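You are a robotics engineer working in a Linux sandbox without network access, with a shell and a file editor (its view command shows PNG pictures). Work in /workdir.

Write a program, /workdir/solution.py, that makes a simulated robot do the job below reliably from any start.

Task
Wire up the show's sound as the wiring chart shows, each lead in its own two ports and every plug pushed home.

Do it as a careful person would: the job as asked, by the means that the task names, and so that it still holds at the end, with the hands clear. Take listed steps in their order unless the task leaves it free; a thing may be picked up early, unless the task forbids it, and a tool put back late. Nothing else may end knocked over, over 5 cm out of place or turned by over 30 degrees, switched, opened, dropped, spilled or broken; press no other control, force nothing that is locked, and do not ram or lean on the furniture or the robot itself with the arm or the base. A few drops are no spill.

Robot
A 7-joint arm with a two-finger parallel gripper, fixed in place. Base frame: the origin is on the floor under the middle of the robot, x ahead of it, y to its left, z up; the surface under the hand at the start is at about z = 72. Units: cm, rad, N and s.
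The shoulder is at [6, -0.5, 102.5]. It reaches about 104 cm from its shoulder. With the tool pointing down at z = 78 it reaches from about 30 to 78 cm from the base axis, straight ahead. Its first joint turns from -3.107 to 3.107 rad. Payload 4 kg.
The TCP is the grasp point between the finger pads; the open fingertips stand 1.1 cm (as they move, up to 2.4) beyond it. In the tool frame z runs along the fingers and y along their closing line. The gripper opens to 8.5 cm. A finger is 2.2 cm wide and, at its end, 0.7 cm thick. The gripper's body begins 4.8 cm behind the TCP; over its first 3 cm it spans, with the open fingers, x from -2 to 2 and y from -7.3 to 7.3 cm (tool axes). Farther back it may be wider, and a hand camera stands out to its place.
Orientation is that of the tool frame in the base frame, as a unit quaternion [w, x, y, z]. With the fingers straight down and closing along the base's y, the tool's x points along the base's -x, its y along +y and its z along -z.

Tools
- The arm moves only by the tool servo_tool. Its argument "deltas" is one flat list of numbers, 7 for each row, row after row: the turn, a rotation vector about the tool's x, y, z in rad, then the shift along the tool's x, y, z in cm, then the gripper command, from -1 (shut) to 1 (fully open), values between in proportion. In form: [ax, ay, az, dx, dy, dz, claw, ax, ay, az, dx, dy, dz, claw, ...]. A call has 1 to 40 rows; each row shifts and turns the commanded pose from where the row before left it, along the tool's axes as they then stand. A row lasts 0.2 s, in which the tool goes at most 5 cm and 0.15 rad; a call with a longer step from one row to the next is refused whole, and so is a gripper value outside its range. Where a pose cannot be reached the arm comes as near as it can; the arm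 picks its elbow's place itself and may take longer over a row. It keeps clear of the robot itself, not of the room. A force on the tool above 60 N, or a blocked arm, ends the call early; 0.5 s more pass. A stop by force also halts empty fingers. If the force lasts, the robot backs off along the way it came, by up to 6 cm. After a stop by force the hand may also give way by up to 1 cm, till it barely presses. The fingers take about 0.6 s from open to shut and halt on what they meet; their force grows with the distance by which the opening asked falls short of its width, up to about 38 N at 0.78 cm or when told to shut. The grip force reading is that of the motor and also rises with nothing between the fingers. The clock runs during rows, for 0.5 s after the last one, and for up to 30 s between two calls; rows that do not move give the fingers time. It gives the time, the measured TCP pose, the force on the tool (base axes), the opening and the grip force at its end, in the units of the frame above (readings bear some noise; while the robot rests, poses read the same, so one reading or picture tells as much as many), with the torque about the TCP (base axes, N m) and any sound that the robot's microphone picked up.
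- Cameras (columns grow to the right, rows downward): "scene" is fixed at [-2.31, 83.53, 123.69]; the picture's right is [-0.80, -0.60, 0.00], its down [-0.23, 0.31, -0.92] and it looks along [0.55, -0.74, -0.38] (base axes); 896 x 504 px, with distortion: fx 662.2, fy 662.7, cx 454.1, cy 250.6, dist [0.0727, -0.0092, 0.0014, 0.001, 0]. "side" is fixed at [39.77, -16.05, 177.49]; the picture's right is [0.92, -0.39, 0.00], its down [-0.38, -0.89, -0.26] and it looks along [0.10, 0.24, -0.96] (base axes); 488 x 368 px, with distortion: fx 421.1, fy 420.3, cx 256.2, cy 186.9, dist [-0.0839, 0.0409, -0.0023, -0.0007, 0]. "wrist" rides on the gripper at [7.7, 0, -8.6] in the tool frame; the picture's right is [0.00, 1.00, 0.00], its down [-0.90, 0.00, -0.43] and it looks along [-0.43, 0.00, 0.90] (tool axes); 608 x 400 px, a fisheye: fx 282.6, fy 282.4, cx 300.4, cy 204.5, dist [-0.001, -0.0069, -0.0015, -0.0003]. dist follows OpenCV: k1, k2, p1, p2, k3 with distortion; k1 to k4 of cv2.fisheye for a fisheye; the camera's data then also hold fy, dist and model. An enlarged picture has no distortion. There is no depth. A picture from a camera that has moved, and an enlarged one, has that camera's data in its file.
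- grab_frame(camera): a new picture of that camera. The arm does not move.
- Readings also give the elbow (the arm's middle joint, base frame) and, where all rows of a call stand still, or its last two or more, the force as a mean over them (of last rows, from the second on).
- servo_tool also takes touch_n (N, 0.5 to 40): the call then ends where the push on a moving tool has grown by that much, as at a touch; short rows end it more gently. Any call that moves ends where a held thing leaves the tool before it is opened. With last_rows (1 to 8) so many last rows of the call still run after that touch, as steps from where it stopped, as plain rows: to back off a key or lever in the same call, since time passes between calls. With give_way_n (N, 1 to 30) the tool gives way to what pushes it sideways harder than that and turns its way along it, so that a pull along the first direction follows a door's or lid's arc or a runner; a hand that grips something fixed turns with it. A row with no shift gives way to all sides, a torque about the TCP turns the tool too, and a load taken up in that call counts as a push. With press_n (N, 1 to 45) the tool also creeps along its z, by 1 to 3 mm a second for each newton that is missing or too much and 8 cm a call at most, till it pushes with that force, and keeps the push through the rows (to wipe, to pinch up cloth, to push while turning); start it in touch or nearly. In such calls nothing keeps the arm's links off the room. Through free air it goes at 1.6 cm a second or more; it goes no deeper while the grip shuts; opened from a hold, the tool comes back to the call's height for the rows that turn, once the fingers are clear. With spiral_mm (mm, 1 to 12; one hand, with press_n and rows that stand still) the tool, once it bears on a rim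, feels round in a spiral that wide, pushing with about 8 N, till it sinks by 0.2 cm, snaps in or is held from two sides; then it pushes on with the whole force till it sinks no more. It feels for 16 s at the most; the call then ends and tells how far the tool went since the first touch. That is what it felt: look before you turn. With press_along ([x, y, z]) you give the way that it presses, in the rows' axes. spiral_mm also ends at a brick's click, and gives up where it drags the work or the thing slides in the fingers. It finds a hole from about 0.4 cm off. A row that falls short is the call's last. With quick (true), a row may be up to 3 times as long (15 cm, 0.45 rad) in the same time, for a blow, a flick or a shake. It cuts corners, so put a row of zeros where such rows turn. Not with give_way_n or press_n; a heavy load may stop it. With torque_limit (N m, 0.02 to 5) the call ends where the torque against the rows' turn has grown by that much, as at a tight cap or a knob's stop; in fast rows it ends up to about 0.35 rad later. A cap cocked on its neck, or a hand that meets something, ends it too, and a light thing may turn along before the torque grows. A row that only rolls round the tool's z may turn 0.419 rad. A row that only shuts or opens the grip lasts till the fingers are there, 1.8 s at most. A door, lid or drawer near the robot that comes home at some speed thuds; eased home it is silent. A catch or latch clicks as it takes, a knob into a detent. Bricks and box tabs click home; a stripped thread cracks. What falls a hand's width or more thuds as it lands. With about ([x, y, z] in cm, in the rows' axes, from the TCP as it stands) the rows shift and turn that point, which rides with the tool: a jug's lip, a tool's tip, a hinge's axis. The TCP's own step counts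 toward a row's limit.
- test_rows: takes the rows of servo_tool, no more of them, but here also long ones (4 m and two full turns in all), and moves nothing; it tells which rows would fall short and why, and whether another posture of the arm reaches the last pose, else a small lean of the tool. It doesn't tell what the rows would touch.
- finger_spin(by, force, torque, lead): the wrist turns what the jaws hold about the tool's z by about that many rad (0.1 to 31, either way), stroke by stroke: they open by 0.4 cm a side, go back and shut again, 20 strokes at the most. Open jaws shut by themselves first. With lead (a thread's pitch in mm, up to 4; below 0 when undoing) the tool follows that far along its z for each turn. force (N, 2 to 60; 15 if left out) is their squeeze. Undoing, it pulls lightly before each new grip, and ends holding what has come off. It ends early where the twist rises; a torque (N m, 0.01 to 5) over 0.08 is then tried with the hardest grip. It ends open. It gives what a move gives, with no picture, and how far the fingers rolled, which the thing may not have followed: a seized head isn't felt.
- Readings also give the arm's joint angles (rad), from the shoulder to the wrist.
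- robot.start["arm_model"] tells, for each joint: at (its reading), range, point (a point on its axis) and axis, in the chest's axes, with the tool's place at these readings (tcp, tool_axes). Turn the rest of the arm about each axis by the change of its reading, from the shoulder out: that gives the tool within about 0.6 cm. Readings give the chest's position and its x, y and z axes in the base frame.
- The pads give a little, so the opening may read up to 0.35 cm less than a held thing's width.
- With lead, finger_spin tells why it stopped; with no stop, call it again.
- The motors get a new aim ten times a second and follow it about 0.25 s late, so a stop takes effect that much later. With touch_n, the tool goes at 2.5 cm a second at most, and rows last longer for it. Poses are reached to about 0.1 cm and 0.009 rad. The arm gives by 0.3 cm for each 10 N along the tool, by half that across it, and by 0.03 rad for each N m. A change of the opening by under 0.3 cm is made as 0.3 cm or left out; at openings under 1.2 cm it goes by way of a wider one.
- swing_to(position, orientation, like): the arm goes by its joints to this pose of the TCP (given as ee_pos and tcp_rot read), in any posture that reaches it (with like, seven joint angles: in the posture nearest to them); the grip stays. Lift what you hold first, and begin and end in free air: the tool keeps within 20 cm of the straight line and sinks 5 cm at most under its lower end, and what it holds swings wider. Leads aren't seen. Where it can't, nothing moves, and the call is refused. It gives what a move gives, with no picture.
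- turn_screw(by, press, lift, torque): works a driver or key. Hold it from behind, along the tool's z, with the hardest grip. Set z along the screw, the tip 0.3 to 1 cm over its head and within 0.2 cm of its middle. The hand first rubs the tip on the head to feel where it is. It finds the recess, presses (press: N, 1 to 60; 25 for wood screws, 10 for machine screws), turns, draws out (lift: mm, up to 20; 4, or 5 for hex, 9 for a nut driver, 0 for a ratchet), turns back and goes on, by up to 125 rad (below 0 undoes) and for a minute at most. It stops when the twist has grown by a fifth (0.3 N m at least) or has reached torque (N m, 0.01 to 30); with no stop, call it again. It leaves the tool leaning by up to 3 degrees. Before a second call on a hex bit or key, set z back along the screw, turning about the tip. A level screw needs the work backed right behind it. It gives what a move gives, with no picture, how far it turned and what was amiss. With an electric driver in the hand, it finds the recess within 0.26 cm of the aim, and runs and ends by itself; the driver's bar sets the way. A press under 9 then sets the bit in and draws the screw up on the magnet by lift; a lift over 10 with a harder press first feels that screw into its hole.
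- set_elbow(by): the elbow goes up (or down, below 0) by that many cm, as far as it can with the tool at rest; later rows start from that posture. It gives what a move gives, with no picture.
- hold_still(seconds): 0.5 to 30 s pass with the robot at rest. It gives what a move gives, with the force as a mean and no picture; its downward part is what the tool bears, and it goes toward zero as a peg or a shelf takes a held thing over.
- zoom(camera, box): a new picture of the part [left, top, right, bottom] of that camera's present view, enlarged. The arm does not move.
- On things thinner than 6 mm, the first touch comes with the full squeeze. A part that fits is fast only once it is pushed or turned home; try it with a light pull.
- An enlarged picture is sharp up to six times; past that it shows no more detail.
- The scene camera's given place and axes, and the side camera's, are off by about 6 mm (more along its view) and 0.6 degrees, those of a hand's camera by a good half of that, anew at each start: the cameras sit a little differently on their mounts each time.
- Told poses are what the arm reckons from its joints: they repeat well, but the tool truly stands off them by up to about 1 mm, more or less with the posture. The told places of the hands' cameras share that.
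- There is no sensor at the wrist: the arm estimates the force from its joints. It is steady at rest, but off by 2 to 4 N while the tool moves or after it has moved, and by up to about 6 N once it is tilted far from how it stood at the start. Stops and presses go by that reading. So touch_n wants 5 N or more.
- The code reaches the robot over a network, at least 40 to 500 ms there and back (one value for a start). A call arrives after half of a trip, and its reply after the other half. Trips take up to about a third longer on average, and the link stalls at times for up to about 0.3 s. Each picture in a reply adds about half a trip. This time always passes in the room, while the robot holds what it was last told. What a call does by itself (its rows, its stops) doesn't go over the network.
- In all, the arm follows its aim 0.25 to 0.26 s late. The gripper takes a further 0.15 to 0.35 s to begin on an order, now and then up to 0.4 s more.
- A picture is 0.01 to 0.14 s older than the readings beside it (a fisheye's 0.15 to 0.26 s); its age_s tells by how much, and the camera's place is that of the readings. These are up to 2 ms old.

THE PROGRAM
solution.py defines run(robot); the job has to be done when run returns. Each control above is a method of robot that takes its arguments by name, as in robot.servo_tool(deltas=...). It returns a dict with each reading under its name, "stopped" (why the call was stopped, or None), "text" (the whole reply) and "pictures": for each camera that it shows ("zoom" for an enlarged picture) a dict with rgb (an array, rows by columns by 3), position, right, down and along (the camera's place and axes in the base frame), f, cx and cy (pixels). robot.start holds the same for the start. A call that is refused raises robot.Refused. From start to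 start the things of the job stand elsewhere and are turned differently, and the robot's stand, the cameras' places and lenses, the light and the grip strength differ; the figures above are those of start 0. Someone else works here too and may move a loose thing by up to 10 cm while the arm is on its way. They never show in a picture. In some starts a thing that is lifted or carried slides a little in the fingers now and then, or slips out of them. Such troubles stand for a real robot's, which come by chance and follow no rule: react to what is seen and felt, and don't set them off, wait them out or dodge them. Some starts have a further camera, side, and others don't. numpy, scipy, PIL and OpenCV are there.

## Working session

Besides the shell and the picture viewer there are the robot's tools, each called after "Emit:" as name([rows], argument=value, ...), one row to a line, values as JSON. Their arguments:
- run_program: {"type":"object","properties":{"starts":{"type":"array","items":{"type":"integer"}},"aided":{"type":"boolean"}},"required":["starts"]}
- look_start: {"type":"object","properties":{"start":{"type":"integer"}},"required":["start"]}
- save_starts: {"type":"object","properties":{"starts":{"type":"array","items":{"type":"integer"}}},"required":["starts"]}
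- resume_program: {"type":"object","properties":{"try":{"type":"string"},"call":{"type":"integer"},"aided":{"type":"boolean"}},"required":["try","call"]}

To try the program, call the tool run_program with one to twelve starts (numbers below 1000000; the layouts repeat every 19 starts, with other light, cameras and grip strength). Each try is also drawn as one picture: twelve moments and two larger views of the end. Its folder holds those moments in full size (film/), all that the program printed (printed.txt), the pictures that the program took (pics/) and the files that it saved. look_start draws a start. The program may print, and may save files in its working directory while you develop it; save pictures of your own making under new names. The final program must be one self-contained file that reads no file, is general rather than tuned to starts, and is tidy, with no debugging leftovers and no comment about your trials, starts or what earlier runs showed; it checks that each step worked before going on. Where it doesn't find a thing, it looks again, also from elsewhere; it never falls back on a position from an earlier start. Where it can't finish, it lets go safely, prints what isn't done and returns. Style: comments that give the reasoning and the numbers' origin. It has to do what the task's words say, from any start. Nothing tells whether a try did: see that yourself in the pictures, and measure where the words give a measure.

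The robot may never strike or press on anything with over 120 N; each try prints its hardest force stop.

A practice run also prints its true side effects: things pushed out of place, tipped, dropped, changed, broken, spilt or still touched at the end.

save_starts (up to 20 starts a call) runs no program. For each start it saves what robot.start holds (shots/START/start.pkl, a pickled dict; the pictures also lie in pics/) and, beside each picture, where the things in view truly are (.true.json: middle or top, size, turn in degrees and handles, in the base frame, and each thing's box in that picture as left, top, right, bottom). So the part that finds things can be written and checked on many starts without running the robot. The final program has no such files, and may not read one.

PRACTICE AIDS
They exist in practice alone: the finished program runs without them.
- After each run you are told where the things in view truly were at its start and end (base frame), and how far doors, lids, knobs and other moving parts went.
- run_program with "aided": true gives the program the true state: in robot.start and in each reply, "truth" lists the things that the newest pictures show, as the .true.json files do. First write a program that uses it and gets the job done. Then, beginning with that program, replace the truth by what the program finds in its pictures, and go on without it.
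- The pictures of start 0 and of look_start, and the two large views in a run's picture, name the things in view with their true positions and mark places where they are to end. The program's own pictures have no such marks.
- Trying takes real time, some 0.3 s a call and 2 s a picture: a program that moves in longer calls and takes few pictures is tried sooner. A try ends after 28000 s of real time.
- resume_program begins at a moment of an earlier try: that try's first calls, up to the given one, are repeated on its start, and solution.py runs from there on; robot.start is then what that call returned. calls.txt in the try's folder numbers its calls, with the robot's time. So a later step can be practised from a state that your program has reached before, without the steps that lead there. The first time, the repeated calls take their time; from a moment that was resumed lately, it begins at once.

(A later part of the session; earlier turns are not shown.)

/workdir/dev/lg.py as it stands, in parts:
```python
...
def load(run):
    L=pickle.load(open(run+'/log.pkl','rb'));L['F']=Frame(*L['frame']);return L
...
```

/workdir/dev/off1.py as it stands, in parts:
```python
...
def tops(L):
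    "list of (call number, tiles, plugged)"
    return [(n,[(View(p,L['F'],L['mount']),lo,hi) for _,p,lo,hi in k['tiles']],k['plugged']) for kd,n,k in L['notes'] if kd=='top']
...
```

```bash
cd /workdir; cat dev/src/e_plan.py
```

```text
# ------------------------------------------------------------------------ planning grasps

PAD = 1.1           # half the width of a finger
FINGER = 0.75       # its thickness at the tip


def hand_outline(opening):
    """Points on the hand's outside, from the fingertips, in tool axes.

    The measures were taken from side views of the gripper.
    """
    w = opening / 2
    back = np.r_[0, 0.5, 1.2:11.5:0.7]
    side = np.interp(back, (0, 0.5, 3.3, 4, 8.7, 10, 11.5),
                     (w + FINGER, w + 1.35, w + 1.5, w + 3.05, 6.3, 6.4, 4.5))
    depth = np.interp(back, (3.3, 4), (PAD, 1.4))
    parts = [np.column_stack([i * depth, j * side, -back]) for i in (-1, 1) for j in (-1, 1)]
    parts.append(grid((-1.95, 1.95), (-w - 2, w + 2), -np.arange(3.9, 11.5, 0.9)))     # inner links
    parts += [flat(3.75 * np.exp(1j * rad(np.arange(0, 360, 30))), z) for z in (-11.4, -13, -15, -19, -26)]
    parts.append(grid((-5.5, -3.3), (-1.5, 1.5), (-10.2, -12, -13.7)))                 # box at the back
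    parts += [grid([x], (-1.3, 1.3), [z]) for x, z in ((6.5, -11.5), (7.7, -11), (8.9, -10.4), (10, -12.8))]
    parts.append(grid((4, 7.8), (-4.5, 0, 4.5), (-15.4, -18.4)))                       # wrist module
    return np.concatenate(parts)


def placed(poses, points):
    """Points given in tool axes from the fingertips, for each pose: poses by points by 3."""
    return poses[..., None, :3] + points @ np.swapaxes(tool_axes(poses), -1, -2)


class Desk:
    """The ports, the plugs that are in them, and all that the hand has to keep clear of."""

    def __init__(self, ports):
        self.ports = ports
        self.plugged = {}       # port's name: colour of the lead in it

    def obstacles(self):
        """Boxes as (low corner, high corner); sizes as measured in enlarged pictures."""
        y = {name: port[1] for name, port in self.ports.items()}
        left, speaker = y["HOST OUT"], y["SPEAKER IN"]
        boxes = [
            ((0, speaker - 4.6, -9), (10, left + 3.1, 8.4)),                        # all the fronts
            ((1.5, y["RECORDER B"] - 3.5, 0), (10, y["MIXER IN 1"] + 2.5, 10)),     # knobs and keys
            ((3.9, y["STOVE OUT"] - 3.1, 0), (7, left + 3.1, 12.5)),                # aerials
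            ((0, speaker - 4.6, 0), (9, speaker + 4.6, 14.4)),
            ((11, speaker, 0), (50, left, 34)),                                     # the chart
            ((-30, left + 16, -9), (30, 200, 200)),                                 # a stand by the table
            ((-40, -200, 0), (50, speaker - 19, 15)),                               # ornaments
        ]
        boxes += [(self.ports[name] - (BARREL + SLEEVE, 0.7, 0.7), self.ports[name] + (0, 0.7, 0.7))
                  for name in self.plugged]
        return np.array(boxes, np.float32)

    def clearance(self, poses, opening):
        """The least distance from the hand to an obstacle; below 0 they overlap."""
        points = placed(poses, hand_outline(opening)).astype(np.float32)
        first, last = points.reshape(-1, 3).min(0), points.reshape(-1, 3).max(0)
        least = np.full(poses.shape[:-1], 5.0)
        for low, high in self.obstacles():
            if (first < high + 5).all() and (last > low - 5).all():
                out = np.maximum(low - points, points - high)
                distance = np.linalg.norm(np.maximum(out, 0), axis=-1) + np.minimum(out.max(-1), 0)
                least = np.minimum(least, distance.min(-1))
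        return least


class Hold:
    """Where a plug sits in the hand: the middle of its barrel's front, from the fingertips
    in tool axes, and the hand's tilt at which the plug is level.  The pads see to the rest."""

    def __init__(self, front, tilt):
        self.front, self.tilt = np.array([front[0], 0, front[2]]), tilt

    def at(self, ahead):
        return self.front + np.multiply.outer(ahead, [np.cos(self.tilt), 0, np.sin(self.tilt)])

    def pose(self, front, roll):
        """The hand's pose that has the barrel's front there, pointing into the boxes."""
        pose = np.array([0, 0, 0, 0, self.tilt, roll])
        return shifted(pose, front - tool_axes(pose) @ self.front)


class Grasp:
    """A pose for the fingers to come down in, and their opening on the way.

    kind is "barrel", "rake" or "cord"; behind is how far behind the barrel's middle it is.
    """

    def __init__(self, kind, plug, pose, opening, cost, behind):
        self.kind, self.plug, self.pose = kind, plug, pose
        self.opening, self.cost, self.behind = opening, cost, behind

    def above(self, height):
        """On the way in: straight above, but for the hand's roll."""
        yaw, _, roll = self.pose[3:]
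        return shifted(self.pose, height * (np.array([0, 0, 1]) - np.tan(roll) * heading(yaw + np.pi / 2)))

    def hold(self):
        return Hold((self.plug.at(BARREL / 2) - self.pose[:3]) @ tool_axes(self.pose), self.pose[4])


def across(points, yaws, tilts, rolls, floor, opening):
    """Poses that straddle a round thing, at points on its axis, with the lowest corner of
    the fingers at the height floor; and how long a line the pads then touch on it."""
    lowest = PAD * np.abs(np.sin(tilts)) * np.cos(rolls) + (opening / 2 + FINGER) * np.abs(np.sin(rolls))
    past = (points[:, 2] - floor - lowest) / np.cos(rolls)
    tips = points + (past * np.sin(rolls))[:, None] * heading(yaws + np.pi / 2)
    tips[:, 2] = floor + lowest
    touch = PAD + np.clip(past / np.maximum(np.abs(np.tan(tilts)), 0.1), -PAD, PAD)
    return np.column_stack([tips, yaws, tilts, rolls]), touch


class Planner:
    """Chooses grasps.  Costs are in arbitrary units: 0 is ideal, 2 is doubtful."""

    def __init__(self, arm, desk):
        self.arm, self.desk = arm, desk
        self.failed = []        # grasps that did not work

    def crushing(self, top, heights, poses, opening, width):
        """A cost for leads under the fingers, on their way down and in to that width.

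        It is the mean depth to which the fingers would press into them, 1.5 for 0.1 mm.
        """
        sweep = np.linspace(width / 2, opening / 2 + FINGER + 0.1, 9)
        along = np.linspace(-PAD - 0.1, PAD + 0.1, 9)
        knuckle = opening / 2 + np.array([1.05, 1.35])
        points = placed(poses, np.concatenate([grid(along, np.r_[-sweep, sweep], [0]),
                                               grid(along[2:-2], np.r_[-knuckle, knuckle], [-0.5])]))
        return 150 * np.maximum(top.read(heights, points) - np.maximum(points[..., 2], 0.05), 0).mean(1)

    def cheapest(self, kind, plug, poses, opening, cost, behind, margin=0.2):
        """A dozen or more of the cheapest poses that the arm reaches and that clear the boxes."""
        poses = self.arm.unwound(poses)
        strain = self.arm.strain(poses)
        cost = cost + strain ** 2
        for grasp in self.failed:
            if grasp.kind == kind:
                cost = cost + np.maximum(1.5 - np.linalg.norm(poses[:, :2] - grasp.pose[:2], axis=1) / 2, 0)
        order = np.array([i for i in np.argsort(cost) if strain[i] < 1 and cost[i] < 15], int)
        grasps = []
        for part in np.array_split(order, len(order) // 300 + 1):
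            if len(grasps) >= 12 or not len(part):
                break
            clear = self.desk.clearance(poses[part], opening)
            grasps += [Grasp(kind, plug, poses[i], opening, cost[i] + max(0, margin + 0.5 - c), behind[i])
                       for i, c in zip(part, clear) if c > margin]
        return grasps

    def port_roll(self, hold, port):
        """The roll about the plug's axis that is easiest on the arm at this port, or None."""
        rolls = rad(np.arange(-45, 46, 5))
        poses = np.array([[hold.pose(port - (back, 0, 0), roll) for back in (0, 4.5)] for roll in rolls])
        strain = self.arm.strain(poses.reshape(-1, 6)).reshape(-1, 2).max(1)
        clear = self.desk.clearance(poses[:, 0], 2.2)
        cost = 3 * strain ** 2 + np.abs(rolls) + 100 * ((strain > 1) | (clear < 0.15))
        return rolls[cost.argmin()] if cost.min() < 100 else None

    def for_plugging(self, top, plug, port):
        """The best grasp across the barrel from which the plug can go into the port, or None.

        The camera is on the pin's side, where it sees the pin.  The fingers point some 14
        degrees ahead, which lifts the camera over the boxes and keeps the links off their
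        fronts, and take the barrel's rear two thirds.
        """
        heights, r = top.heights(plug), plug.size[0]
        behind, turn, tilt, roll = grid((0.45, 0.7, 0.25), rad([0, -7, 7]), rad([10, 14, 18]),
                                        rad(np.arange(-12, 13, 3))).T
        grasps = []
        for gap in (0.5, 0.3):
            opening = 2 * (r + gap)
            poses, touch = across(plug.at(-behind), plug.yaw + turn, tilt, roll, 0.03, opening)
            cost = (self.crushing(top, heights, poses, opening, 2 * r) + 3 * np.abs(turn) + 3 * np.abs(roll)
                    + 3 * np.abs(tilt - rad(14)) + np.abs(behind - 0.45) + 2 * (0.5 - gap) + 20 * (touch < 1.15))
            grasps += self.cheapest("barrel", plug, poses, opening, cost, behind)
        grasps.sort(key=lambda grasp: grasp.cost)
        return next((grasp for grasp in grasps[:40] if self.port_roll(grasp.hold(), port) is not None), None)

    def rakes(self, top, plug):
        """Ways to hook a plug that lies along the foot of a box, too near for a grasp.

        The hand leans away from the box, one finger on the table and the other behind the
        barrel.  Beyond 28 degrees that finger would pass over the barrel.
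        """
        r = plug.size[0]
        if plug.middle[0] < -5 or abs(np.cos(plug.yaw)) > 0.75:
            return []
        side, lean, tilt, turn, behind, out = grid((-1, 1), rad(np.arange(10, 29, 3)), rad([0, 5]), rad([0, -10, 10]),
                                                   (0, 0.6, -0.6), (0, 0.12, 0.24)).T
        yaws = plug.yaw + (1 - side) * np.pi / 2 + turn
        opening = 2 * r + 0.25
        poses, _ = across(plug.at(-behind), yaws, tilt, -lean * np.sign(np.sin(yaws)), -0.05, opening)
        poses[:, 0] -= out
        cost = (0.5 * self.crushing(top, top.heights(plug), poses, opening, opening) + 2 * lean + 2 * tilt
                + 3 * np.abs(turn) + 0.5 * np.abs(behind) + 3 * out)
        return self.cheapest("rake", plug, poses, opening, cost, behind, margin=0.0)

    def cord_pinches(self, top, plug):
        """Ways to pinch a plug's cord on the table; the nearer the plug, the better it follows."""
        cord = top.trace(plug)
        if len(cord) < 6:
            return []
        i, side, tilt, roll = grid(range(2, len(cord) - 2), (-1, 1), rad([0, 7, -7]), rad([0, -5, 5])).T
        i = i.astype(int)
        yaws = np.angle((cord[i - 2] - cord[i + 2]) @ [1, 1j, 0] * side)
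        poses, _ = across(cord[i], yaws, tilt, roll, -0.05, 1.5)
        behind = BARREL / 2 + SLEEVE + 0.5 * i
        own = top.read(top.layers[plug.colour], cord[i[:, None] + np.arange(-2, 3)]).mean(1)
        cost = (0.8 + self.crushing(top, top.heights(), poses, 1.5, 1.0) + 6 * (1 - own) + 0.1 * behind
                + 3 * np.abs(tilt) + 6 * np.abs(roll))
        return self.cheapest("cord", plug, poses, 1.5, cost, behind)

    def for_shifting(self, top, plug):
        """The best grasp by which to get a plug into the open, or None."""
        grasps = self.rakes(top, plug) + self.cord_pinches(top, plug)
        return min(grasps, key=lambda grasp: grasp.cost, default=None)

    def open_place(self, top, grasp, ahead, anchor):
        """Where the hand should put a lead down so that its plug lies free: a pose.

        The plug is taken to end ahead cm from the fingers (x + iy, as the hand stands in
        the grasp).  anchor is the port that holds the lead's other end, or None.
        """
        moves = grid(np.arange(-15, 16, 1.5), np.arange(-15, 16, 1.5), rad(np.arange(-100, 101, 20)))
        poses = grasp.pose * [1, 1, 1, 1, 0, 0] + moves @ np.eye(6)[[0, 1, 3]]
        poses[:, 2] = 1.0
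        pointing = ahead / abs(ahead) * np.exp(1j * moves[:, 2])
        middles = poses[:, :2] @ [1, 1j] + abs(ahead) * pointing
        heights = top.heights(grasp.plug)
        top.draw(heights, top.trace(grasp.plug)[:int(2 * grasp.behind) + 4], 0.9, 0)
        room = cv2.distanceTransform(((heights == 0) & top.seen).astype(np.uint8), cv2.DIST_L2, 3) * top.CELL
        # A later grasp needs 2.3 cm beside the barrel, and a little more for a miss.
        cost = 0.06 * np.linalg.norm(moves[:, :2], axis=1) + 0.5 * np.abs(moves[:, 2])
        for along, wanted in ((-1.4, 3.2), (0.5, 3.2), (3.0, 1.5)):
            cost += np.maximum(wanted - top.read(room, flat(middles + along * pointing)), 0)
        later = np.column_stack([flat(middles), np.angle(pointing), np.outer(np.ones(len(moves)), (rad(14), 0))])
        cost += 2 * self.arm.strain(later) ** 2 + 2 * self.arm.strain(poses) ** 2
        cost += np.maximum(middles.real + 8, 0) + np.maximum(6 - STRIP - middles.real, 0)
        cost += 5 * np.maximum(3 - STRIP - poses[:, 0], 0)
        cost += 50 * (np.abs(self.arm.unwound(poses)[:, 3] - poses[:, 3]) > 1)
        if anchor is not None:
            cost += np.maximum(np.linalg.norm(poses[:, :3] - anchor, axis=1) + grasp.behind + 8 - CORD_LENGTH, 0)
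        best = np.argsort(cost)[:200]
        return poses[best[np.argmin(cost[best] + 50 * (self.desk.clearance(poses[best], 2.0) < 1))]]
```

```bash
cd /workdir; cat dev/src/f_work.py; cat dev/t3.py; cat dev/harness.py 2>/dev/null
```

```text
# --------------------------------------------------------------------------- the work

class Job:
    """Takes the plugs to their ports, one by one."""

    def __init__(self, arm, desk, wiring):
        self.arm, self.desk, self.wiring = arm, desk, wiring
        self.planner = Planner(arm, desk)
        self.sizes = {colour: MINI if desk.ports[ends[0]][1] > 0 else JACK for colour, ends in wiring.items()}
        self.tries = dict.fromkeys(wiring, 0)

    def open_ports(self, colour):
        return [name for name in self.wiring[colour] if name not in self.desk.plugged]

    # Getting about.

    def is_clear(self, way, margin):
        poses = np.array([pose for _, pose in self.arm.rows(way, 1.5)])
        here = self.desk.clearance(self.arm.aim, self.arm.opening)
        there = self.desk.clearance(way[-1], self.arm.opening)
        return self.desk.clearance(poses, self.arm.opening).min() > min(margin, here - 0.1, there - 0.1)

    def travel(self, goal):
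        """Take the empty hand to a pose, straight or else by way of a height above the boxes."""
        arm = self.arm

        def raised(pose):
            return np.r_[min(pose[0], -4), pose[1], max(pose[2], 18), pose[3:]]

        ways = [[goal], [raised(goal), goal], [raised(arm.aim), goal], [raised(arm.aim), raised(goal), goal]]
        for way in ways:
            if self.is_clear(way, 1.5) and arm.can(*way):
                break
        else:
            self.tidy_posture(goal)
            way = ways[1]
            if not arm.can(*way):
                raise Trouble("a pose is out of reach")
        if not arm.arrive(*way):
            raise Trouble("the arm was stopped on its way")

    def tidy_posture(self, near):
        """Go by the joints into the plain posture, high up and far from the boxes."""
        arm = self.arm
        arm.move(np.r_[min(arm.aim[0], -6), arm.aim[1], max(arm.aim[2], 26), arm.aim[3:]])
        arm.swing(np.r_[-15, np.clip(near[1], -28, 28), 28, near[3], 0, 0])

    # Looking at the table.

    def tile(self, low, high, height, yaw=0.0):
        """A view of a part of the table from above it, with that part's corners."""
        low, high = np.maximum(low, (-STRIP - 1, -99)), np.minimum(high, (0, 99))
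        corners = grid((low[0], high[0] + 0.3), (low[1], high[1]), [0])
        x, y = (low + high) / 2
        pose = viewing_pose(self.arm, corners, (min(x, -6), y, height), yaw)
        self.travel(pose)
        if height > 30 and not self.arm.is_plain():
            go_high(self.arm, pose)
        return self.arm.look(corners), low, high

    def top_view(self, tiles):
        sizes = {colour: size for colour, size in self.sizes.items() if self.open_ports(colour)}
        note('top', tiles=[(len(_SPY.log), t[0].picture, t[1], t[2]) for t in tiles], plugged=dict(self.desk.plugged))
        return TopView(tiles, sizes, [self.desk.ports[name] for name in self.desk.plugged])

    def scan(self):
        """The whole table before the boxes, in three overlapping tiles."""
        stations = np.array([27.0, -2.0, -31.0])[::1 if self.arm.aim[1] > 0 else -1]
        return self.top_view([self.tile((-STRIP - 1, y - 17), (0, y + 17), 38) for y in stations])

    def look_again(self, grasp):
        """A close view of a plug and its grasp; gives that view and the plug as now seen."""
        plug = grasp.plug
        places = np.array([plug.middle[:2], grasp.pose[:2]])
        top = self.top_view([self.tile(places.min(0) - 5.5, places.max(0) + 5.5, 27, grasp.pose[3])])
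        for seen in top.plugs:
            if seen.colour == plug.colour and np.linalg.norm(seen.middle - plug.middle) < 0.8:
                return top, seen
        raise Trouble(f"the {plug.colour} plug is not where it was seen")

    # Handling.

    def come_down(self, grasp):
        """Lower the open fingers to both sides of a thing."""
        arm = self.arm
        arm.opening = grasp.opening
        self.travel(grasp.above(7))
        if not (arm.arrive(grasp.above(1.6), step=2.5) and arm.move(grasp.pose, step=0.6, rest=2)):
            raise Trouble("the arm was stopped over the table")
        # The arm is soft: on a cord, 0.45 cm thick, it stays high and feels next to nothing.
        if arm.measured()[2] > grasp.pose[2] + 0.3:
            raise Trouble("a finger came down on something")

    def take(self, grasp, width):
        """Shut the fingers on a thing of that width."""
        self.come_down(grasp)
        reading = self.arm.grip(0.0)
        # The pads give, so the reading may be up to 0.35 short.
        if not max(width - 0.35, 0.08) < reading < width + 0.15:
            raise Trouble(f"the fingers shut to {reading:.2f} cm, not {width:.2f}")

    def let_go(self, opening):
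        """Open the fingers and draw them straight back."""
        arm = self.arm
        if arm.opening < opening:
            arm.grip(opening)
        arm.aim = arm.measured()
        away = shifted(arm.aim, (-0.5 * (arm.aim[0] > -3 and arm.aim[2] > 2), 0, 0))
        arm.move(away, shifted(away, -7 * tool_axes(away)[:, 2]), step=2)

    def shift(self, top, grasp):
        """Get a plug out into the open, by raking it off the boxes or by its cord."""
        arm = self.arm
        near, plug = self.look_again(grasp)
        rough, grasp = grasp, self.planner.for_shifting(near, plug)
        if grasp is None:
            self.planner.failed.append(rough)
            raise Trouble("no hold on the lead was found")
        self.planner.failed.append(grasp)       # if it is needed again, it didn't work
        say('SHIFT', grasp.kind, plug.colour, plug.middle[:2], np.degrees(wrap(plug.yaw)), grasp.pose[:3], np.degrees(wrap(grasp.pose[3:])), 'behind', grasp.behind, 'cost', grasp.cost)
        if grasp.kind == "rake":
            self.come_down(grasp)
            arm.move(shifted(grasp.pose, (-7.5 - plug.middle[0], 0, 0)), step=0.8)
            self.let_go(grasp.opening + 0.6)
            return
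        held = [self.desk.ports[name] for name in self.wiring[plug.colour] if name in self.desk.plugged]
        ahead = grasp.behind * np.exp(1j * grasp.pose[3])
        cord = near.trace(plug)
        i = np.linalg.norm(cord[:, :2] - grasp.pose[:2], axis=1).argmin()
        if ((cord[i - 2] - cord[i + 2]) @ [1, 1j, 0] / ahead).real < 0:
            ahead = -ahead
        grasp.plug = rough.plug
        goal = self.planner.open_place(top, grasp, ahead, held[0] if held else None)
        pointing = heading(np.angle(ahead) + goal[3] - grasp.pose[3])
        say('GOAL', goal[:3], np.degrees(wrap(goal[3])), 'plug to', goal[:3] + grasp.behind * pointing)
        # Lifted, the plug hangs free; coming down backwards lays it out before the fingers.
        height = min(grasp.behind + 2, 12)
        over = shifted(goal, 0.5 * height * pointing + (0, 0, height))
        over[0] = min(over[0], -7)
        self.take(grasp, 2 * CORD_R)
        way = [grasp.above(height), over, goal]
        if not (self.is_clear(way, 0.5) and arm.can(*way)):
            raise Trouble("no way to an open place was found")
        arm.move(*way, step=2)
        self.let_go(1.6)

    def look_in_hand(self, hold, size):
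        ends = hold.at(np.array([-BARREL - SLEEVE, size[2] + 0.8]))
        return self.arm.look(placed(self.arm.measured(), (ends[:, None] + [(0, -1.5, 0), (0, 1.5, 0)]).reshape(-1, 3)))

    def carry(self, grasp, goal):
        """Lift the plug, turn it well away from the boxes and bring it before its port."""
        arm = self.arm
        lifted = grasp.above(6)
        for x, z in ((-10, 6.5), (-8, 8), (-13, 6.5), (-7, 12), (-10, 16)):
            out = np.r_[min(lifted[0], x), lifted[1], z, lifted[3:]]
            turned = np.r_[x, goal[1], z, goal[3:]]
            for way in ([lifted, turned, goal], [lifted, out, turned, goal]):
                if self.is_clear(way[:-1], 1.0) and arm.can(*way):
                    if not arm.arrive(*way, step=2.5):
                        raise Trouble("the arm was stopped while it carried a plug")
                    return
        raise Trouble("no way to the port was found")

    def press(self, force, **options):
        """Push straight at the boxes with that force; True if the plug was heard to snap."""
        arm = self.arm
        reply = arm.call("servo_tool", deltas=arm.deltas([np.zeros(6)] * (3 if options else 15)), press_n=force,
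                         press_along=tool_axes(arm.aim)[0].tolist(), **options)
        arm.aim = arm.measured()
        return "snap" in reply["text"]

    def plug_in(self, grasp, name):
        arm, port = self.arm, self.desk.ports[name]
        top, plug = self.look_again(grasp)
        rough, grasp = grasp, self.planner.for_plugging(top, plug, port)
        if grasp is None or grasp.cost > rough.cost + 2:
            self.planner.failed.append(rough)
            raise Trouble("seen from close by, the plug can't be taken")
        say('GRASP', plug.colour, name, plug.middle[:2], grasp.pose[:3], np.degrees(wrap(grasp.pose[3:])), grasp.opening, 'cost', grasp.cost)
        self.planner.failed.append(grasp)
        self.take(grasp, 2 * plug.size[0])
        grasp.pose = arm.measured()
        hold = grasp.hold()
        note('hand', hold=hold, plug=plug, pose=arm.measured()); self.look_in_hand(hold, plug.size)
        roll = self.planner.port_roll(hold, port)
        if roll is None:
            raise Trouble("the port is out of reach with this hold")
        pin = plug.size[2]
        self.carry(grasp, arm.unwound(hold.pose(port - (pin + 1.5, 0, 0), roll)))
        note('hand', hold=hold, plug=plug, pose=arm.measured()); self.look_in_hand(hold, plug.size)
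        arm.move(arm.unwound(hold.pose(port - (pin + 0.3, 0, 0), roll)), step=1.2)
        snapped = self.press(12 if TWO_STAGE else 30, spiral_mm=3)
        front = placed(arm.measured(), hold.front[None])[0] - port
        if not snapped and front[0] > -0.9:
            snapped = self.press(32)
        say('FRONT', front, placed(arm.measured(), hold.front[None])[0] - port, snapped)
        note('pushed', hold=hold, plug=plug, pose=arm.measured(), name=name); self.look_in_hand(hold, plug.size)
        if front[0] < -0.9:
            arm.move(shifted(arm.aim, (-3, 0, 0)), np.r_[-12, arm.aim[1], 1.2, arm.aim[3:5], 0], step=2)
            raise Trouble("the pin did not find the hole")
        self.desk.plugged[name] = plug.colour
        self.planner.failed.remove(grasp)
        self.let_go(2.4)
        patch = port + grid((-5, 0), (-3, 3), (-1, 1))
        self.travel(viewing_pose(arm, patch, port + (-6, 0, 24))); note('seat', name=name, snapped=snapped); arm.look(patch)

    # Choosing.

    def step(self):
        """Look at the table and do the next thing that brings a plug to its port."""
        top = self.scan()
        loose = {}
        for colour in self.wiring:
            plugs = sorted((plug for plug in top.plugs if plug.colour == colour), key=lambda plug: -plug.score)
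            if plugs:
                loose[colour] = plugs[:len(self.open_ports(colour))]
        say('SCAN', ' '.join('%s(%.1f %.1f %d %.2f)' % (p.colour[0], *p.middle[:2], np.degrees(wrap(p.yaw)), p.score) for p in top.plugs))

        def urgency(colour):
            # Plugged leads hang over the table, so those nearest the boxes go first.  A lead
            # that is begun is finished, unless it keeps giving trouble.
            return self.tries[colour] // 6, len(self.open_ports(colour)), -max(p.middle[0] for p in loose[colour])

        for colour in sorted(loose, key=urgency):
            self.tries[colour] += 1
            plugs, direct = loose[colour], []
            for plug in plugs:
                # The first plug goes to the port that keeps its cord off the second.
                y = plugs[-1 if plug is plugs[0] else 0].middle[1]
                name = max(self.open_ports(colour), key=lambda name: abs(self.desk.ports[name][1] - y))
                grasp = self.planner.for_plugging(top, plug, self.desk.ports[name])
                if grasp:
                    direct.append((grasp, name))
            grasp, name = min(direct, key=lambda option: option[0].cost, default=(None, None))
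            if grasp is None or grasp.cost > 2:
                shifts = [self.planner.for_shifting(top, plug) for plug in plugs]
                shift = min(filter(None, shifts), key=lambda shift: shift.cost, default=None)
                say('costs', colour, grasp and grasp.cost, shift and (shift.kind, round(shift.cost, 2)))
                if shift and (grasp is None or shift.cost < grasp.cost):
                    return self.shift(top, shift)
            if grasp:
                return self.plug_in(grasp, name)
        raise Trouble("no loose plug can be taken")

    def run(self):
        for _ in range(24):
            if len(self.desk.plugged) == 2 * len(self.wiring):
                break
            try:
                self.step()
            except Trouble as trouble:
                say('TROUBLE', trouble)
                if self.arm.aim[2] < 8:
                    self.let_go(max(2.2, self.arm.opening))
        self.scan()
        print(len(self.desk.plugged), sum(self.tries.values()))

import os
WIRING = {"red": ("HOST OUT", "MIXER IN 2"), "blue": ("GUEST OUT", "MIXER IN 3"), "yellow": ("STOVE OUT", "MIXER IN 1"),
          "white": ("MIXER A", "RECORDER A"), "green": ("MIXER B", "RECORDER B"), "orange": ("MIXER MON", "SPEAKER IN")}
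def run(robot):
    global TWO_STAGE
    n = int(os.getcwd().split('start')[-1].split('/')[0]) if 'start' in os.getcwd() else 0
    TWO_STAGE = n % 2
    arm = Arm(robot)
    ports = find_ports(arm); s = arm.survey
    say('frame', arm.frame.origin, np.degrees(arm.frame.yaw), 'mount', np.degrees(arm.mount[:3]), arm.mount[3:])
    say('counts', np.bincount([n for _, _, n in s.named()], minlength=12), 'miss', np.percentile(s.miss, [50, 90, 100]))
    note('ports', ports=ports)
    patch = grid([12], (-24, 24), [0]).tolist() + grid([28], (-26, 26), [32]).tolist()
    go_high(arm, viewing_pose(arm, patch, (-20, 0, 44), rad(-110), 0)); note('chart'); arm.look(patch)
    Job(arm, Desk(ports), WIRING).run()
```

```bash
cd /workdir; cat dev/debug.py dev/lg.py dev/off1.py dev/sum.sh dev/strip.py dev/t4.py; ls runs/014_start2 runs/014_start2/* | head -60; cat shots/0/pics/000_scene.true.json | head -c 3000
```

```text
# ---- development harness (not part of the final program)
import pickle as _pk, time as _tm, traceback as _tb
_OUT = open('debug.txt', 'w')
def say(*a):
    print(*[x.round(2) if isinstance(x, np.ndarray) else round(float(x), 2) if isinstance(x, float) else x for x in a], file=_OUT, flush=True)
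class _Spy:
    def __init__(s, robot):
        s._r = robot; s.log = []; s.Refused = robot.Refused; s.start = robot.start; s.t0 = _tm.time(); s.clock = 0
    def __getattr__(s, name):
        f = getattr(s._r, name)
        def g(**k):
            r = f(**k); n = len(s.log) + 1
            s.log.append((name, k, r))
            if 'ee_pos' in r:
                s.clock = r['clock']
                extra = [l for l in r['text'].split('\n') if not l.startswith(('clock','ee_pos','tcp_rot','wrist_force','mean force','moment','opening','grip_force','joint','elbow','chest'))]
                a = globals().get('_ARM'); p = ''
                if a is not None:
                    a.reply = r; m = a.measured(); p = '%s %s F%s' % (m[:3].round(2), np.degrees(wrap(m[3:])).round(0), a.force().round(0))
                say('  #%d %s t=%.0f/%.0f %s o=%.2f q=%s %s %s' % (n, name[:5], r['clock'], _tm.time() - s.t0, p, r['opening'], np.round(r['joint angles'], 1), {x: y for x, y in k.items() if x in ('press_n','spiral_mm','touch_n')} or '', ' | '.join(extra)[:330]))
            elif name == 'test_rows':
                if 'every row' not in r['text']: say('  #%d test: %s' % (n, r['text'][:200].replace('\n', ' | ')))
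            else: say('  #%d %s' % (n, name))
            return r
        return g
_init = Arm.__init__
def _spy_init(self, robot):
    _init(self, robot); globals()['_ARM'] = self
Arm.__init__ = _spy_init
_NOTES = []
def note(kind, **k):
    _NOTES.append((kind, len(_SPY.log), {a: (dict(vars(b)) if hasattr(b, '__dict__') else b) for a, b in k.items()}))
_run = run
def run(robot):
    np.set_printoptions(suppress=True, linewidth=200)
    global _SPY
    _SPY = spy = _Spy(robot)
    try: _run(spy)
    except Exception: say(_tb.format_exc()); print(_tb.format_exc()[-300:])
    a = globals().get('_ARM')
    _pk.dump(dict(start=robot.start, log=spy.log, notes=_NOTES, frame=a and (*a.frame.origin[:2], a.frame.yaw), mount=a and a.mount), open('log.pkl', 'wb'))
import sys,time,pickle;sys.path.insert(0,'/workdir/dev')
from sol import *
from mont import mont
np.set_printoptions(suppress=True,linewidth=200)
def load(run):
    L=pickle.load(open(run+'/log.pkl','rb'));L['F']=Frame(*L['frame']);return L
def view(L,n):
    "picture of call number n (1-based)"
    return View(L['log'][n-1][2]['pictures']['zoom'],L['F'],L['mount'])
def after(L,kind):
    return [(view(L,n+1),k) for kd,n,k in L['notes'] if kd==kind]
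def bgr(a):return np.ascontiguousarray(np.clip(a,0,255).astype(np.uint8)[...,::-1])
BGR={'red':(0,0,255),'orange':(0,140,255),'yellow':(0,255,255),'green':(0,200,0),'blue':(255,80,0),'white':(255,255,255)}
def draw_top(t,masks=False):
    im=bgr(t.rgb) if hasattr(t,'rgb') else np.zeros(t.points.shape)
    if masks:
        im=np.full_like(im,90).astype(float)
        for c,l in t.layers.items():im+=l[...,None]*(np.array(BGR[c])-90)
        im*=1-t.dark[...,None];im[~t.seen]=(60,0,60);im=np.clip(im,0,255).astype(np.uint8)
    im=np.ascontiguousarray(im[::-1,::-1]);H,W=im.shape[:2]
    t.px=px=lambda p:(int(round(W-1-t.cells(p)[1])),int(round(H-1-t.cells(p)[0])))
    for p in t.plugs:
        l=np.cross([0,0,1],heading(p.yaw))*p.size[0]
        cv2.polylines(im,[np.array([px(p.at(a)+b*l) for a,b in((1.4,1),(1.4,-1),(-1.4,-1),(-1.4,1))])],True,(255,0,255),1)
        cv2.line(im,px(p.at(1.4)),px(p.at(1.4+p.size[2])),(255,0,255));cv2.putText(im,'%s%.2f'%(p.colour[0],p.score),px(p.middle+[.9,1.5,0]),0,.4,(255,255,0))
    return im
from lg import *
import sol,glob
class R:
    Refused=Exception
    def __init__(s,L):s.start=L['start']
def arm_of(L):
    a=Arm(R(L));a.use_frame(L['F']);a.mount=L['mount'];return a
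def ports_of(L):
    for k,n,d in L['notes']:
        if k=='ports':return d['ports']
    return {k:np.array([0,v,4.]) for k,v in PORT_PATTERN.items()}
SIZES={c:MINI if c in('red','blue','yellow') else JACK for c in COLOURS}
if __name__=='__main__':
  for i in range(12):
    L=load('runs/012_start%d'%i);arm=arm_of(L);desk=Desk(ports_of(L));P=Planner(arm,desk)
    zs=[n+1 for n,l in enumerate(L['log']) if l[0]=='zoom'][-3:]
    vs=[view(L,n) for n in zs]
    t0=time.time()
    top=TopView([(v,np.array([-29,v.position[1]-17]),np.array([0,v.position[1]+17])) for v in vs],SIZES,[]);t1=time.time()
    out=[]
    for p in top.plugs:
        g=P.for_plugging(top,p,desk.ports['MIXER IN 2'])
        if g is None or g.cost>2:
            s=P.for_shifting(top,p)
            out.append('%s(%.1f,%.0f) d%s %s'%(p.colour[0],p.middle[0],np.degrees(wrap(p.yaw)),g and round(g.cost,1),s and '%s c%.1f b%.1f r%.0f'%(s.kind,s.cost,s.behind,np.degrees(s.pose[5]))))
    print(i,len(top.plugs),'%.1f %.1f'%(t1-t0,time.time()-t1),' | '.join(out))
def tops(L):
    "list of (call number, tiles, plugged)"
    return [(n,[(View(p,L['F'],L['mount']),lo,hi) for _,p,lo,hi in k['tiles']],k['plugged']) for kd,n,k in L['notes'] if kd=='top']
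def build(L,t):
    ports=ports_of(L);top=TopView(t[1],SIZES,[ports[n] for n in t[2]])
    rgb=np.zeros(top.points.shape,np.float32);best=np.full(top.seen.shape,np.inf);y=top.points[...,1]
    for v,lo,hi in t[1]:
        c,s=v.sample(top.points);o=np.where(s,abs(y-(lo[1]+hi[1])/2),np.inf);rgb[o<best]=c[o<best];best=np.minimum(best,o)
    top.rgb=rgb;return top
def top_at(L,n,wide=None):
    ts=[t for t in tops(L) if t[0]<=n and (wide is None or (len(t[1])>1)==wide)]
    return build(L,ts[-1])
#!/bin/bash
# sum.sh RUNDIR : decisions with call numbers
awk '/^  #/{split($1,a,"#"); n=a[2]; next} !/^(SCAN|costs|frame|counts)/{print "#" n, $0}' $1/debug.txt | sed -E 's/\[ +/[/g; s/ +\]/]/g; s/  +/ /g' | cut -c1-${2:-150}
from off1 import *
# strip.py RUN scale cols n1 n2 ...  : wide scans at or before these calls ('c' suffix: close look, 'm': masks)
L=load(sys.argv[1]);ims=[]
for a in sys.argv[4:]:
    t=top_at(L,int(a.rstrip('cm')),'c' not in a);im=draw_top(t,'m' in a)
    ims.append(im if 'c' not in a else cv2.resize(im,None,fx=2,fy=2))
mont(ims,'dev/m1.png',int(sys.argv[3]),float(sys.argv[2]),sys.argv[4:])

import os
WIRING = {"red": ("HOST OUT", "MIXER IN 2"), "blue": ("GUEST OUT", "MIXER IN 3"), "yellow": ("STOVE OUT", "MIXER IN 1"),
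          "white": ("MIXER A", "RECORDER A"), "green": ("MIXER B", "RECORDER B"), "orange": ("MIXER MON", "SPEAKER IN")}
def run(robot):
    n = int(os.getcwd().split('start')[-1].split('/')[0]) // 19
    variant, lean = n % 3, rad((22, 28)[n // 3 % 2])
    arm = Arm(robot)
    ports = find_ports(arm); note('ports', ports=ports)
    job = Job(arm, Desk(ports), WIRING)
    top = job.scan()
    for colour, k, out in (('blue', 1, 1), ('white', 1, 1), ('red', 0, -1), ('orange', 0, -1), ('blue', 0, -1), ('orange', 1, 1)):
        try:
            plug = sorted([p for p in top.plugs if p.colour == colour], key=lambda p: p.middle[0])[k]
            def near(m):
                t = job.top_view([job.tile(m[:2] - 6.5, m[:2] + 6.5, 27, 0)])
                return min([p for p in t.plugs if p.colour == colour], key=lambda p: np.linalg.norm(p.middle - m))
            plug = near(plug.middle); r = plug.size[0]
            opening = 2 * r + (0.25 if variant == 0 else 0.4)
            yaw = plug.yaw
            pose = across(plug.at(np.array([0.0])), np.array([yaw]), np.zeros(1), np.array([out * lean * np.sign(np.sin(yaw))]), -0.05, opening)[0][0]
            g = Grasp('rake', plug, arm.unwound(pose), opening, 0, 0)
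            job.come_down(g); z0 = arm.measured()[2]
            side = heading(yaw + np.pi / 2); side = side * np.sign(side[0]) * out
            low = shifted(g.pose, (0, 0, (0, -0.12, -0.45)[variant]))
            if variant:
                arm.move(low, rest=1); arm.opening = 0; arm.move(low, rest=5)
            o1, z1, f1 = arm.reply['opening'], arm.measured()[2], arm.force()[2]
            up = (0, 0, 1.2 * (variant == 1))
            arm.move(shifted(low, up), shifted(low, 3.2 * side + up), shifted(low, 3.2 * side), step=0.8, rest=3)
            o2, z2 = arm.reply['opening'], arm.measured()[2]
            note('held'); arm.look(placed(arm.measured(), grid((-3, 3), (-3, 3), [0])))
            job.let_go(2 * r + 0.8)
            p2 = near(plug.middle + 1.5 * side)
            say('RES', variant, round(np.degrees(lean)), colour, 'z', np.array([g.pose[2], z0, z1, z2]), 'F', f1, 'o', o1, o2, 'moved', (p2.middle - plug.middle) @ side, 'turn', np.degrees(wrap(p2.yaw - plug.yaw)))
        except (Trouble, IndexError, ValueError) as e:
            say('RES', variant, colour, 'TROUBLE', repr(e))
            if arm.aim[2] < 8: job.let_go(2.2)
runs/014_start2/calls.txt
runs/014_start2/debug.txt
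runs/014_start2/film.png
runs/014_start2/log.pkl
runs/014_start2/printed.txt
runs/014_start2/solution.py

runs/014_start2:
calls.txt
debug.txt
film
film.png
log.pkl
pics
printed.txt
solution.py

runs/014_start2/film:
00_0s.png
01_31s.png
02_56s.png
03_94s.png
04_120s.png
05_156s.png
06_195s.png
07_241s.png
08_305s.png
09_427s.png
10_529s.png
11_650s.png

runs/014_start2/pics:
000_scene.json
000_scene.png
000_side.json
000_side.png
000_wrist.json
000_wrist.png
004_zoom.json
004_zoom.png
007_zoom.json
007_zoom.png
011_zoom.json
011_zoom.png
014_zoom.json
014_zoom.png
018_zoom.json
018_zoom.png
021_zoom.json
021_zoom.png
025_zoom.json
025_zoom.png
028_zoom.json
028_zoom.png
032_zoom.json
032_zoom.png
035_zoom.json
035_zoom.png
039_zoom.json
039_zoom.png
{"time_s": 0.0, "things": [{"name": "red lead", "centre": [52.7, 39.7, 72.3], "corners": [[52.1, 27.3, 72.6], [55.7, 50.8, 72.2], [52.6, 51.1, 72.2], [49.0, 27.2, 72.6]], "top_z": 72.7, "box": [213, 393, 402, 499]}, {"name": "red plug", "centre": [48.4, 24.9, 72.6], "size": [1.2, 1.2, 5.2], "yaw": 58.0, "tilt": 90, "foot_top_z": [72.0, 73.2], "box": [399, 387, 432, 404]}, {"name": "red plug", "centre": [51.7, 25.0, 72.6], "size": [1.2, 1.2, 5.2], "yaw": 168.0, "tilt": 90, "foot_top_z": [72.0, 73.2], "box": [381, 379, 412, 396]}, {"name": "blue lead", "centre": [41.6, 34.3, 72.3], "corners": [[39.7, 21.7, 72.6], [43.5, 21.6, 72.6], [43.0, 45.7, 72.2], [40.0, 45.4, 72.2]], "top_z": 72.6, "box": [328, 396, 484, 505]}, {"name": "blue plug", "centre": [39.7, 19.3, 72.6], "size": [1.2, 1.2, 5.2], "yaw": 171.0, "tilt": 90, "foot_top_z": [72.0, 73.2], "box": [480, 389, 504, 409]}, {"name": "blue plug", "centre": [43.5, 19.2, 72.6], "size": [1.2, 1.2, 5.2], "yaw": 133.0, "tilt": 90, "foot_top_z": [72.0, 73.2], "box": [457, 379, 481,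 398]}, {"name": "yellow lead", "centre": [57.7, 33.3, 72.4], "corners": [[57.8, 20.7, 72.6], [60.8, 21.0, 72.6], [57.8, 44.2, 73.0], [55.2, 44.4, 72.7]], "top_z": 73.0, "box": [251, 354, 386, 453]}, {"name": "yellow plug", "centre": [57.9, 18.3, 72.6], "size": [1.2, 1.2, 5.2], "yaw": -177.0, "tilt": 90, "foot_top_z": [71.9, 73.3], "box": [383, 345, 406, 362]}, {"name": "yellow plug", "centre": [61.4, 18.7, 72.6], "size": [1.2, 1.2, 5.2], "yaw": -165.0, "tilt": 90, "foot_top_z": [71.9, 73.3], "box": [367, 339, 385, 357]}, {"name": "white lead", "centre": [38.4, -9.6, 72.3], "corners": [[37.5, -20.5, 72.2], [42.9, 2.1, 72.7], [39.3, 3.4, 72.7], [34.6, -20.3, 72.2]], "top_z": 72.7, "box": [538, 299, 646, 352]}, {"name": "white plug", "centre": [39.9, 6.6, 72.7], "size": [1.4, 1.4, 6.8], "yaw": -7.0, "tilt": 90, "foot_top_z": [72.0, 73.5], "box": [523, 347, 555, 367]}, {"name": "white plug", "centre": [43.5, 5.2, 72.7], "size": [1.4, 1.4, 6.8], "yaw": 30.0, "tilt": 90, "foot_top_z": [72.0, 73.4], "box": [507, 337, 539, 356]}, {"name": "green lead", "centre": [59.2, -16.8, 72.3], "corners": [[60.3, -28.1, 72.2], [61.8, -4.4, 72.7], [58.1, -4.1, 72.7], [57.5, -27.9, 72.2]], "top_z": 72.7, "box": [465, 258, 550, 301]}, {"name": "green plug", "centre": [58.2, -1.0, 72.7], "size": [1.4, 1.4, 6.8], "yaw": 160.0, "tilt": 90, "foot_top_z": [72.0, 73.4], "box": [455, 297, 482, 314]}, {"name": "green plug", "centre": [62.0, -1.2, 72.7], "size": [1.4, 1.4, 6.8], "yaw": 3.0, "tilt": 90, "foot_top_z": [72.0, 73.5], "box": [438, 292, 465, 308]}, {"name": "orange lead", "centre": [45.3, -11.7, 72.3], "corners": [[42.9, -22.8, 72.2], [51.9, -0.2, 72.7], [48.2, 0.2, 72.7], [40.0, -21.7, 72.2]], "top_z": 72.7, "box": [499, 287, 619, 327]}]}
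```

View /workdir/start0/pics/000_scene.png

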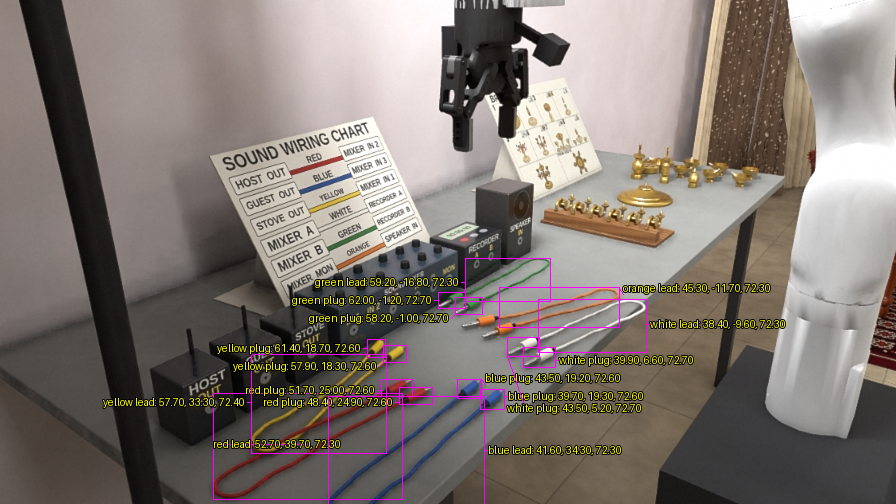

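```bash
cd /workdir; dev/sum.sh runs/014_start2 170; python3 - <<'E'
import sys;sys.path.insert(0,'dev')
from off1 import *
L=load('runs/014_start2')
print([(t[0],len(t[1])) for t in tops(L)])
E
```

```text
#52 GRASP green RECORDER B [-5.54 -1.86] [-5.34 -2.26 0.62] [115.49 10. -12.] 2.4 cost 0.95
#63 FRONT [0.04 0.09 -0.39] [0.04 0.09 -0.39] True
#81 SHIFT rake green [-3.39 -4.74] 103.0 [-3.33 -4.72 0.54] [103. 0. -22.] behind 0.0 cost 0.77
#101 GRASP green MIXER B [-6.98 -6.05] [-6.78 -6.45 0.5] [114.32 14. -6.] 2.4 cost 0.32
#112 FRONT [0.01 0.07 -0.36] [0.01 0.07 -0.36] True
#136 GRASP yellow STOVE OUT [-7.04 12.56] [-6.88 12.98 0.32] [-109.31 10. 3.] 2.2 cost 1.07
#147 FRONT [0.3 0.13 -0.41] [0.3 0.13 -0.41] True
#165 SHIFT rake yellow [-3.75 11.51] -81.09 [-3.69 11.52 0.43] [98.91 0. -19.] behind 0.0 cost 0.66
#189 GRASP yellow MIXER IN 1 [-7.24 11.26] [-7.24 11.71 0.22] [-89.73 10. 0.] 2.2 cost 0.39
#200 FRONT [0.28 0.07 -0.28] [0.28 0.07 -0.28] True
#220 GRASP orange SPEAKER IN [-10.73 -14.6] [-10.58 -15.03 0.3] [109.27 14. 0.] 2.4 cost 0.0
#231 FRONT [0.23 0.11 -0.16] [0.23 0.11 -0.16] True
#249 GRASP orange MIXER MON [-18.48 -10.2] [-18.31 -10.62 0.6] [113.06 14. 9.] 2.4 cost 0.57
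#260 FRONT [0.02 0.11 -0.53] [0.02 0.11 -0.53] True
#282 GRASP red HOST OUT [-12.47 8.81] [-12.41 9.26 0.3] [-97.48 14. 0.] 2.2 cost 0.38
#293 FRONT [0.37 0.42 -0.53] [0.37 0.42 -0.53] True
#313 GRASP red MIXER IN 2 [-17.28 24.6] [-17.51 24.99 0.58] [-58.91 14. 9.] 2.2 cost 0.6
#325 FRONT [0.18 0.04 -0.46] [0.18 0.04 -0.46] True
#343 GRASP blue GUEST OUT [-20.18 5.26] [-20.28 5.7 0.3] [-76.94 14. 0.] 2.2 cost 0.12
#356 FRONT [0.37 0.25 -0.52] [0.37 0.25 -0.52] True
#375 GRASP blue MIXER IN 3 [-24.46 5.73] [-24.64 6.14 0.3] [-66.68 14. 0.] 2.2 cost 0.07
#387 FRONT [0.37 0.04 -0.5] [0.37 0.04 -0.5] True
#405 GRASP white MIXER A [-21.33 -13.64] [-21.48 -14.06 0.3] [70.17 14. 0.] 2.4 cost 0.02
#416 FRONT [0.02 0.08 -0.18] [0.02 0.08 -0.18] True
#440 GRASP white RECORDER A [-27.28 7.97] [-27.32 7.52 0.3] [85.45 14. 0.] 2.4 cost 0.0
#452 FRONT [0.08 0.1 -0.36] [0.08 0.1 -0.36] True
[(48, 3), (52, 1), (78, 3), (81, 1), (98, 3), (101, 1), (132, 3), (136, 1), (162, 3), (165, 1), (185, 3), (189, 1), (216, 3), (220, 1), (246, 3), (249, 1), (279, 3), (282, 1), (310, 3), (313, 1), (340, 3), (343, 1), (372, 3), (375, 1), (402, 3), (405, 1), (436, 3), (440, 1), (467, 3)]
```

View /workdir/runs/014_start2/film.png

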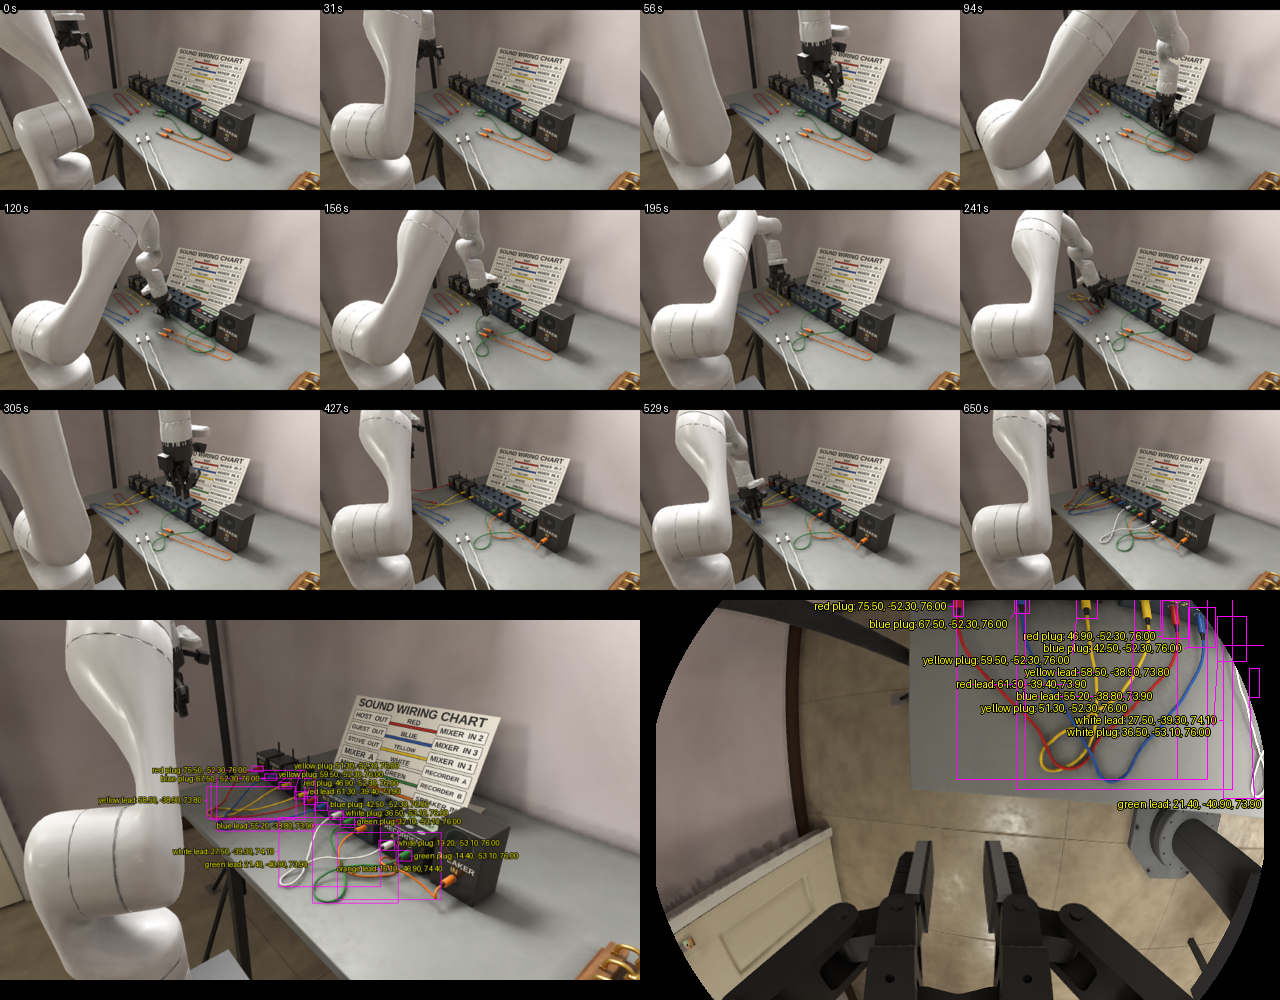

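```bash
cd /workdir; python3 dev/strip.py runs/014_start2 0.55 2 48 78 132 162 216 246 279 310 340 372 402 436
```

```text
(no output)
```

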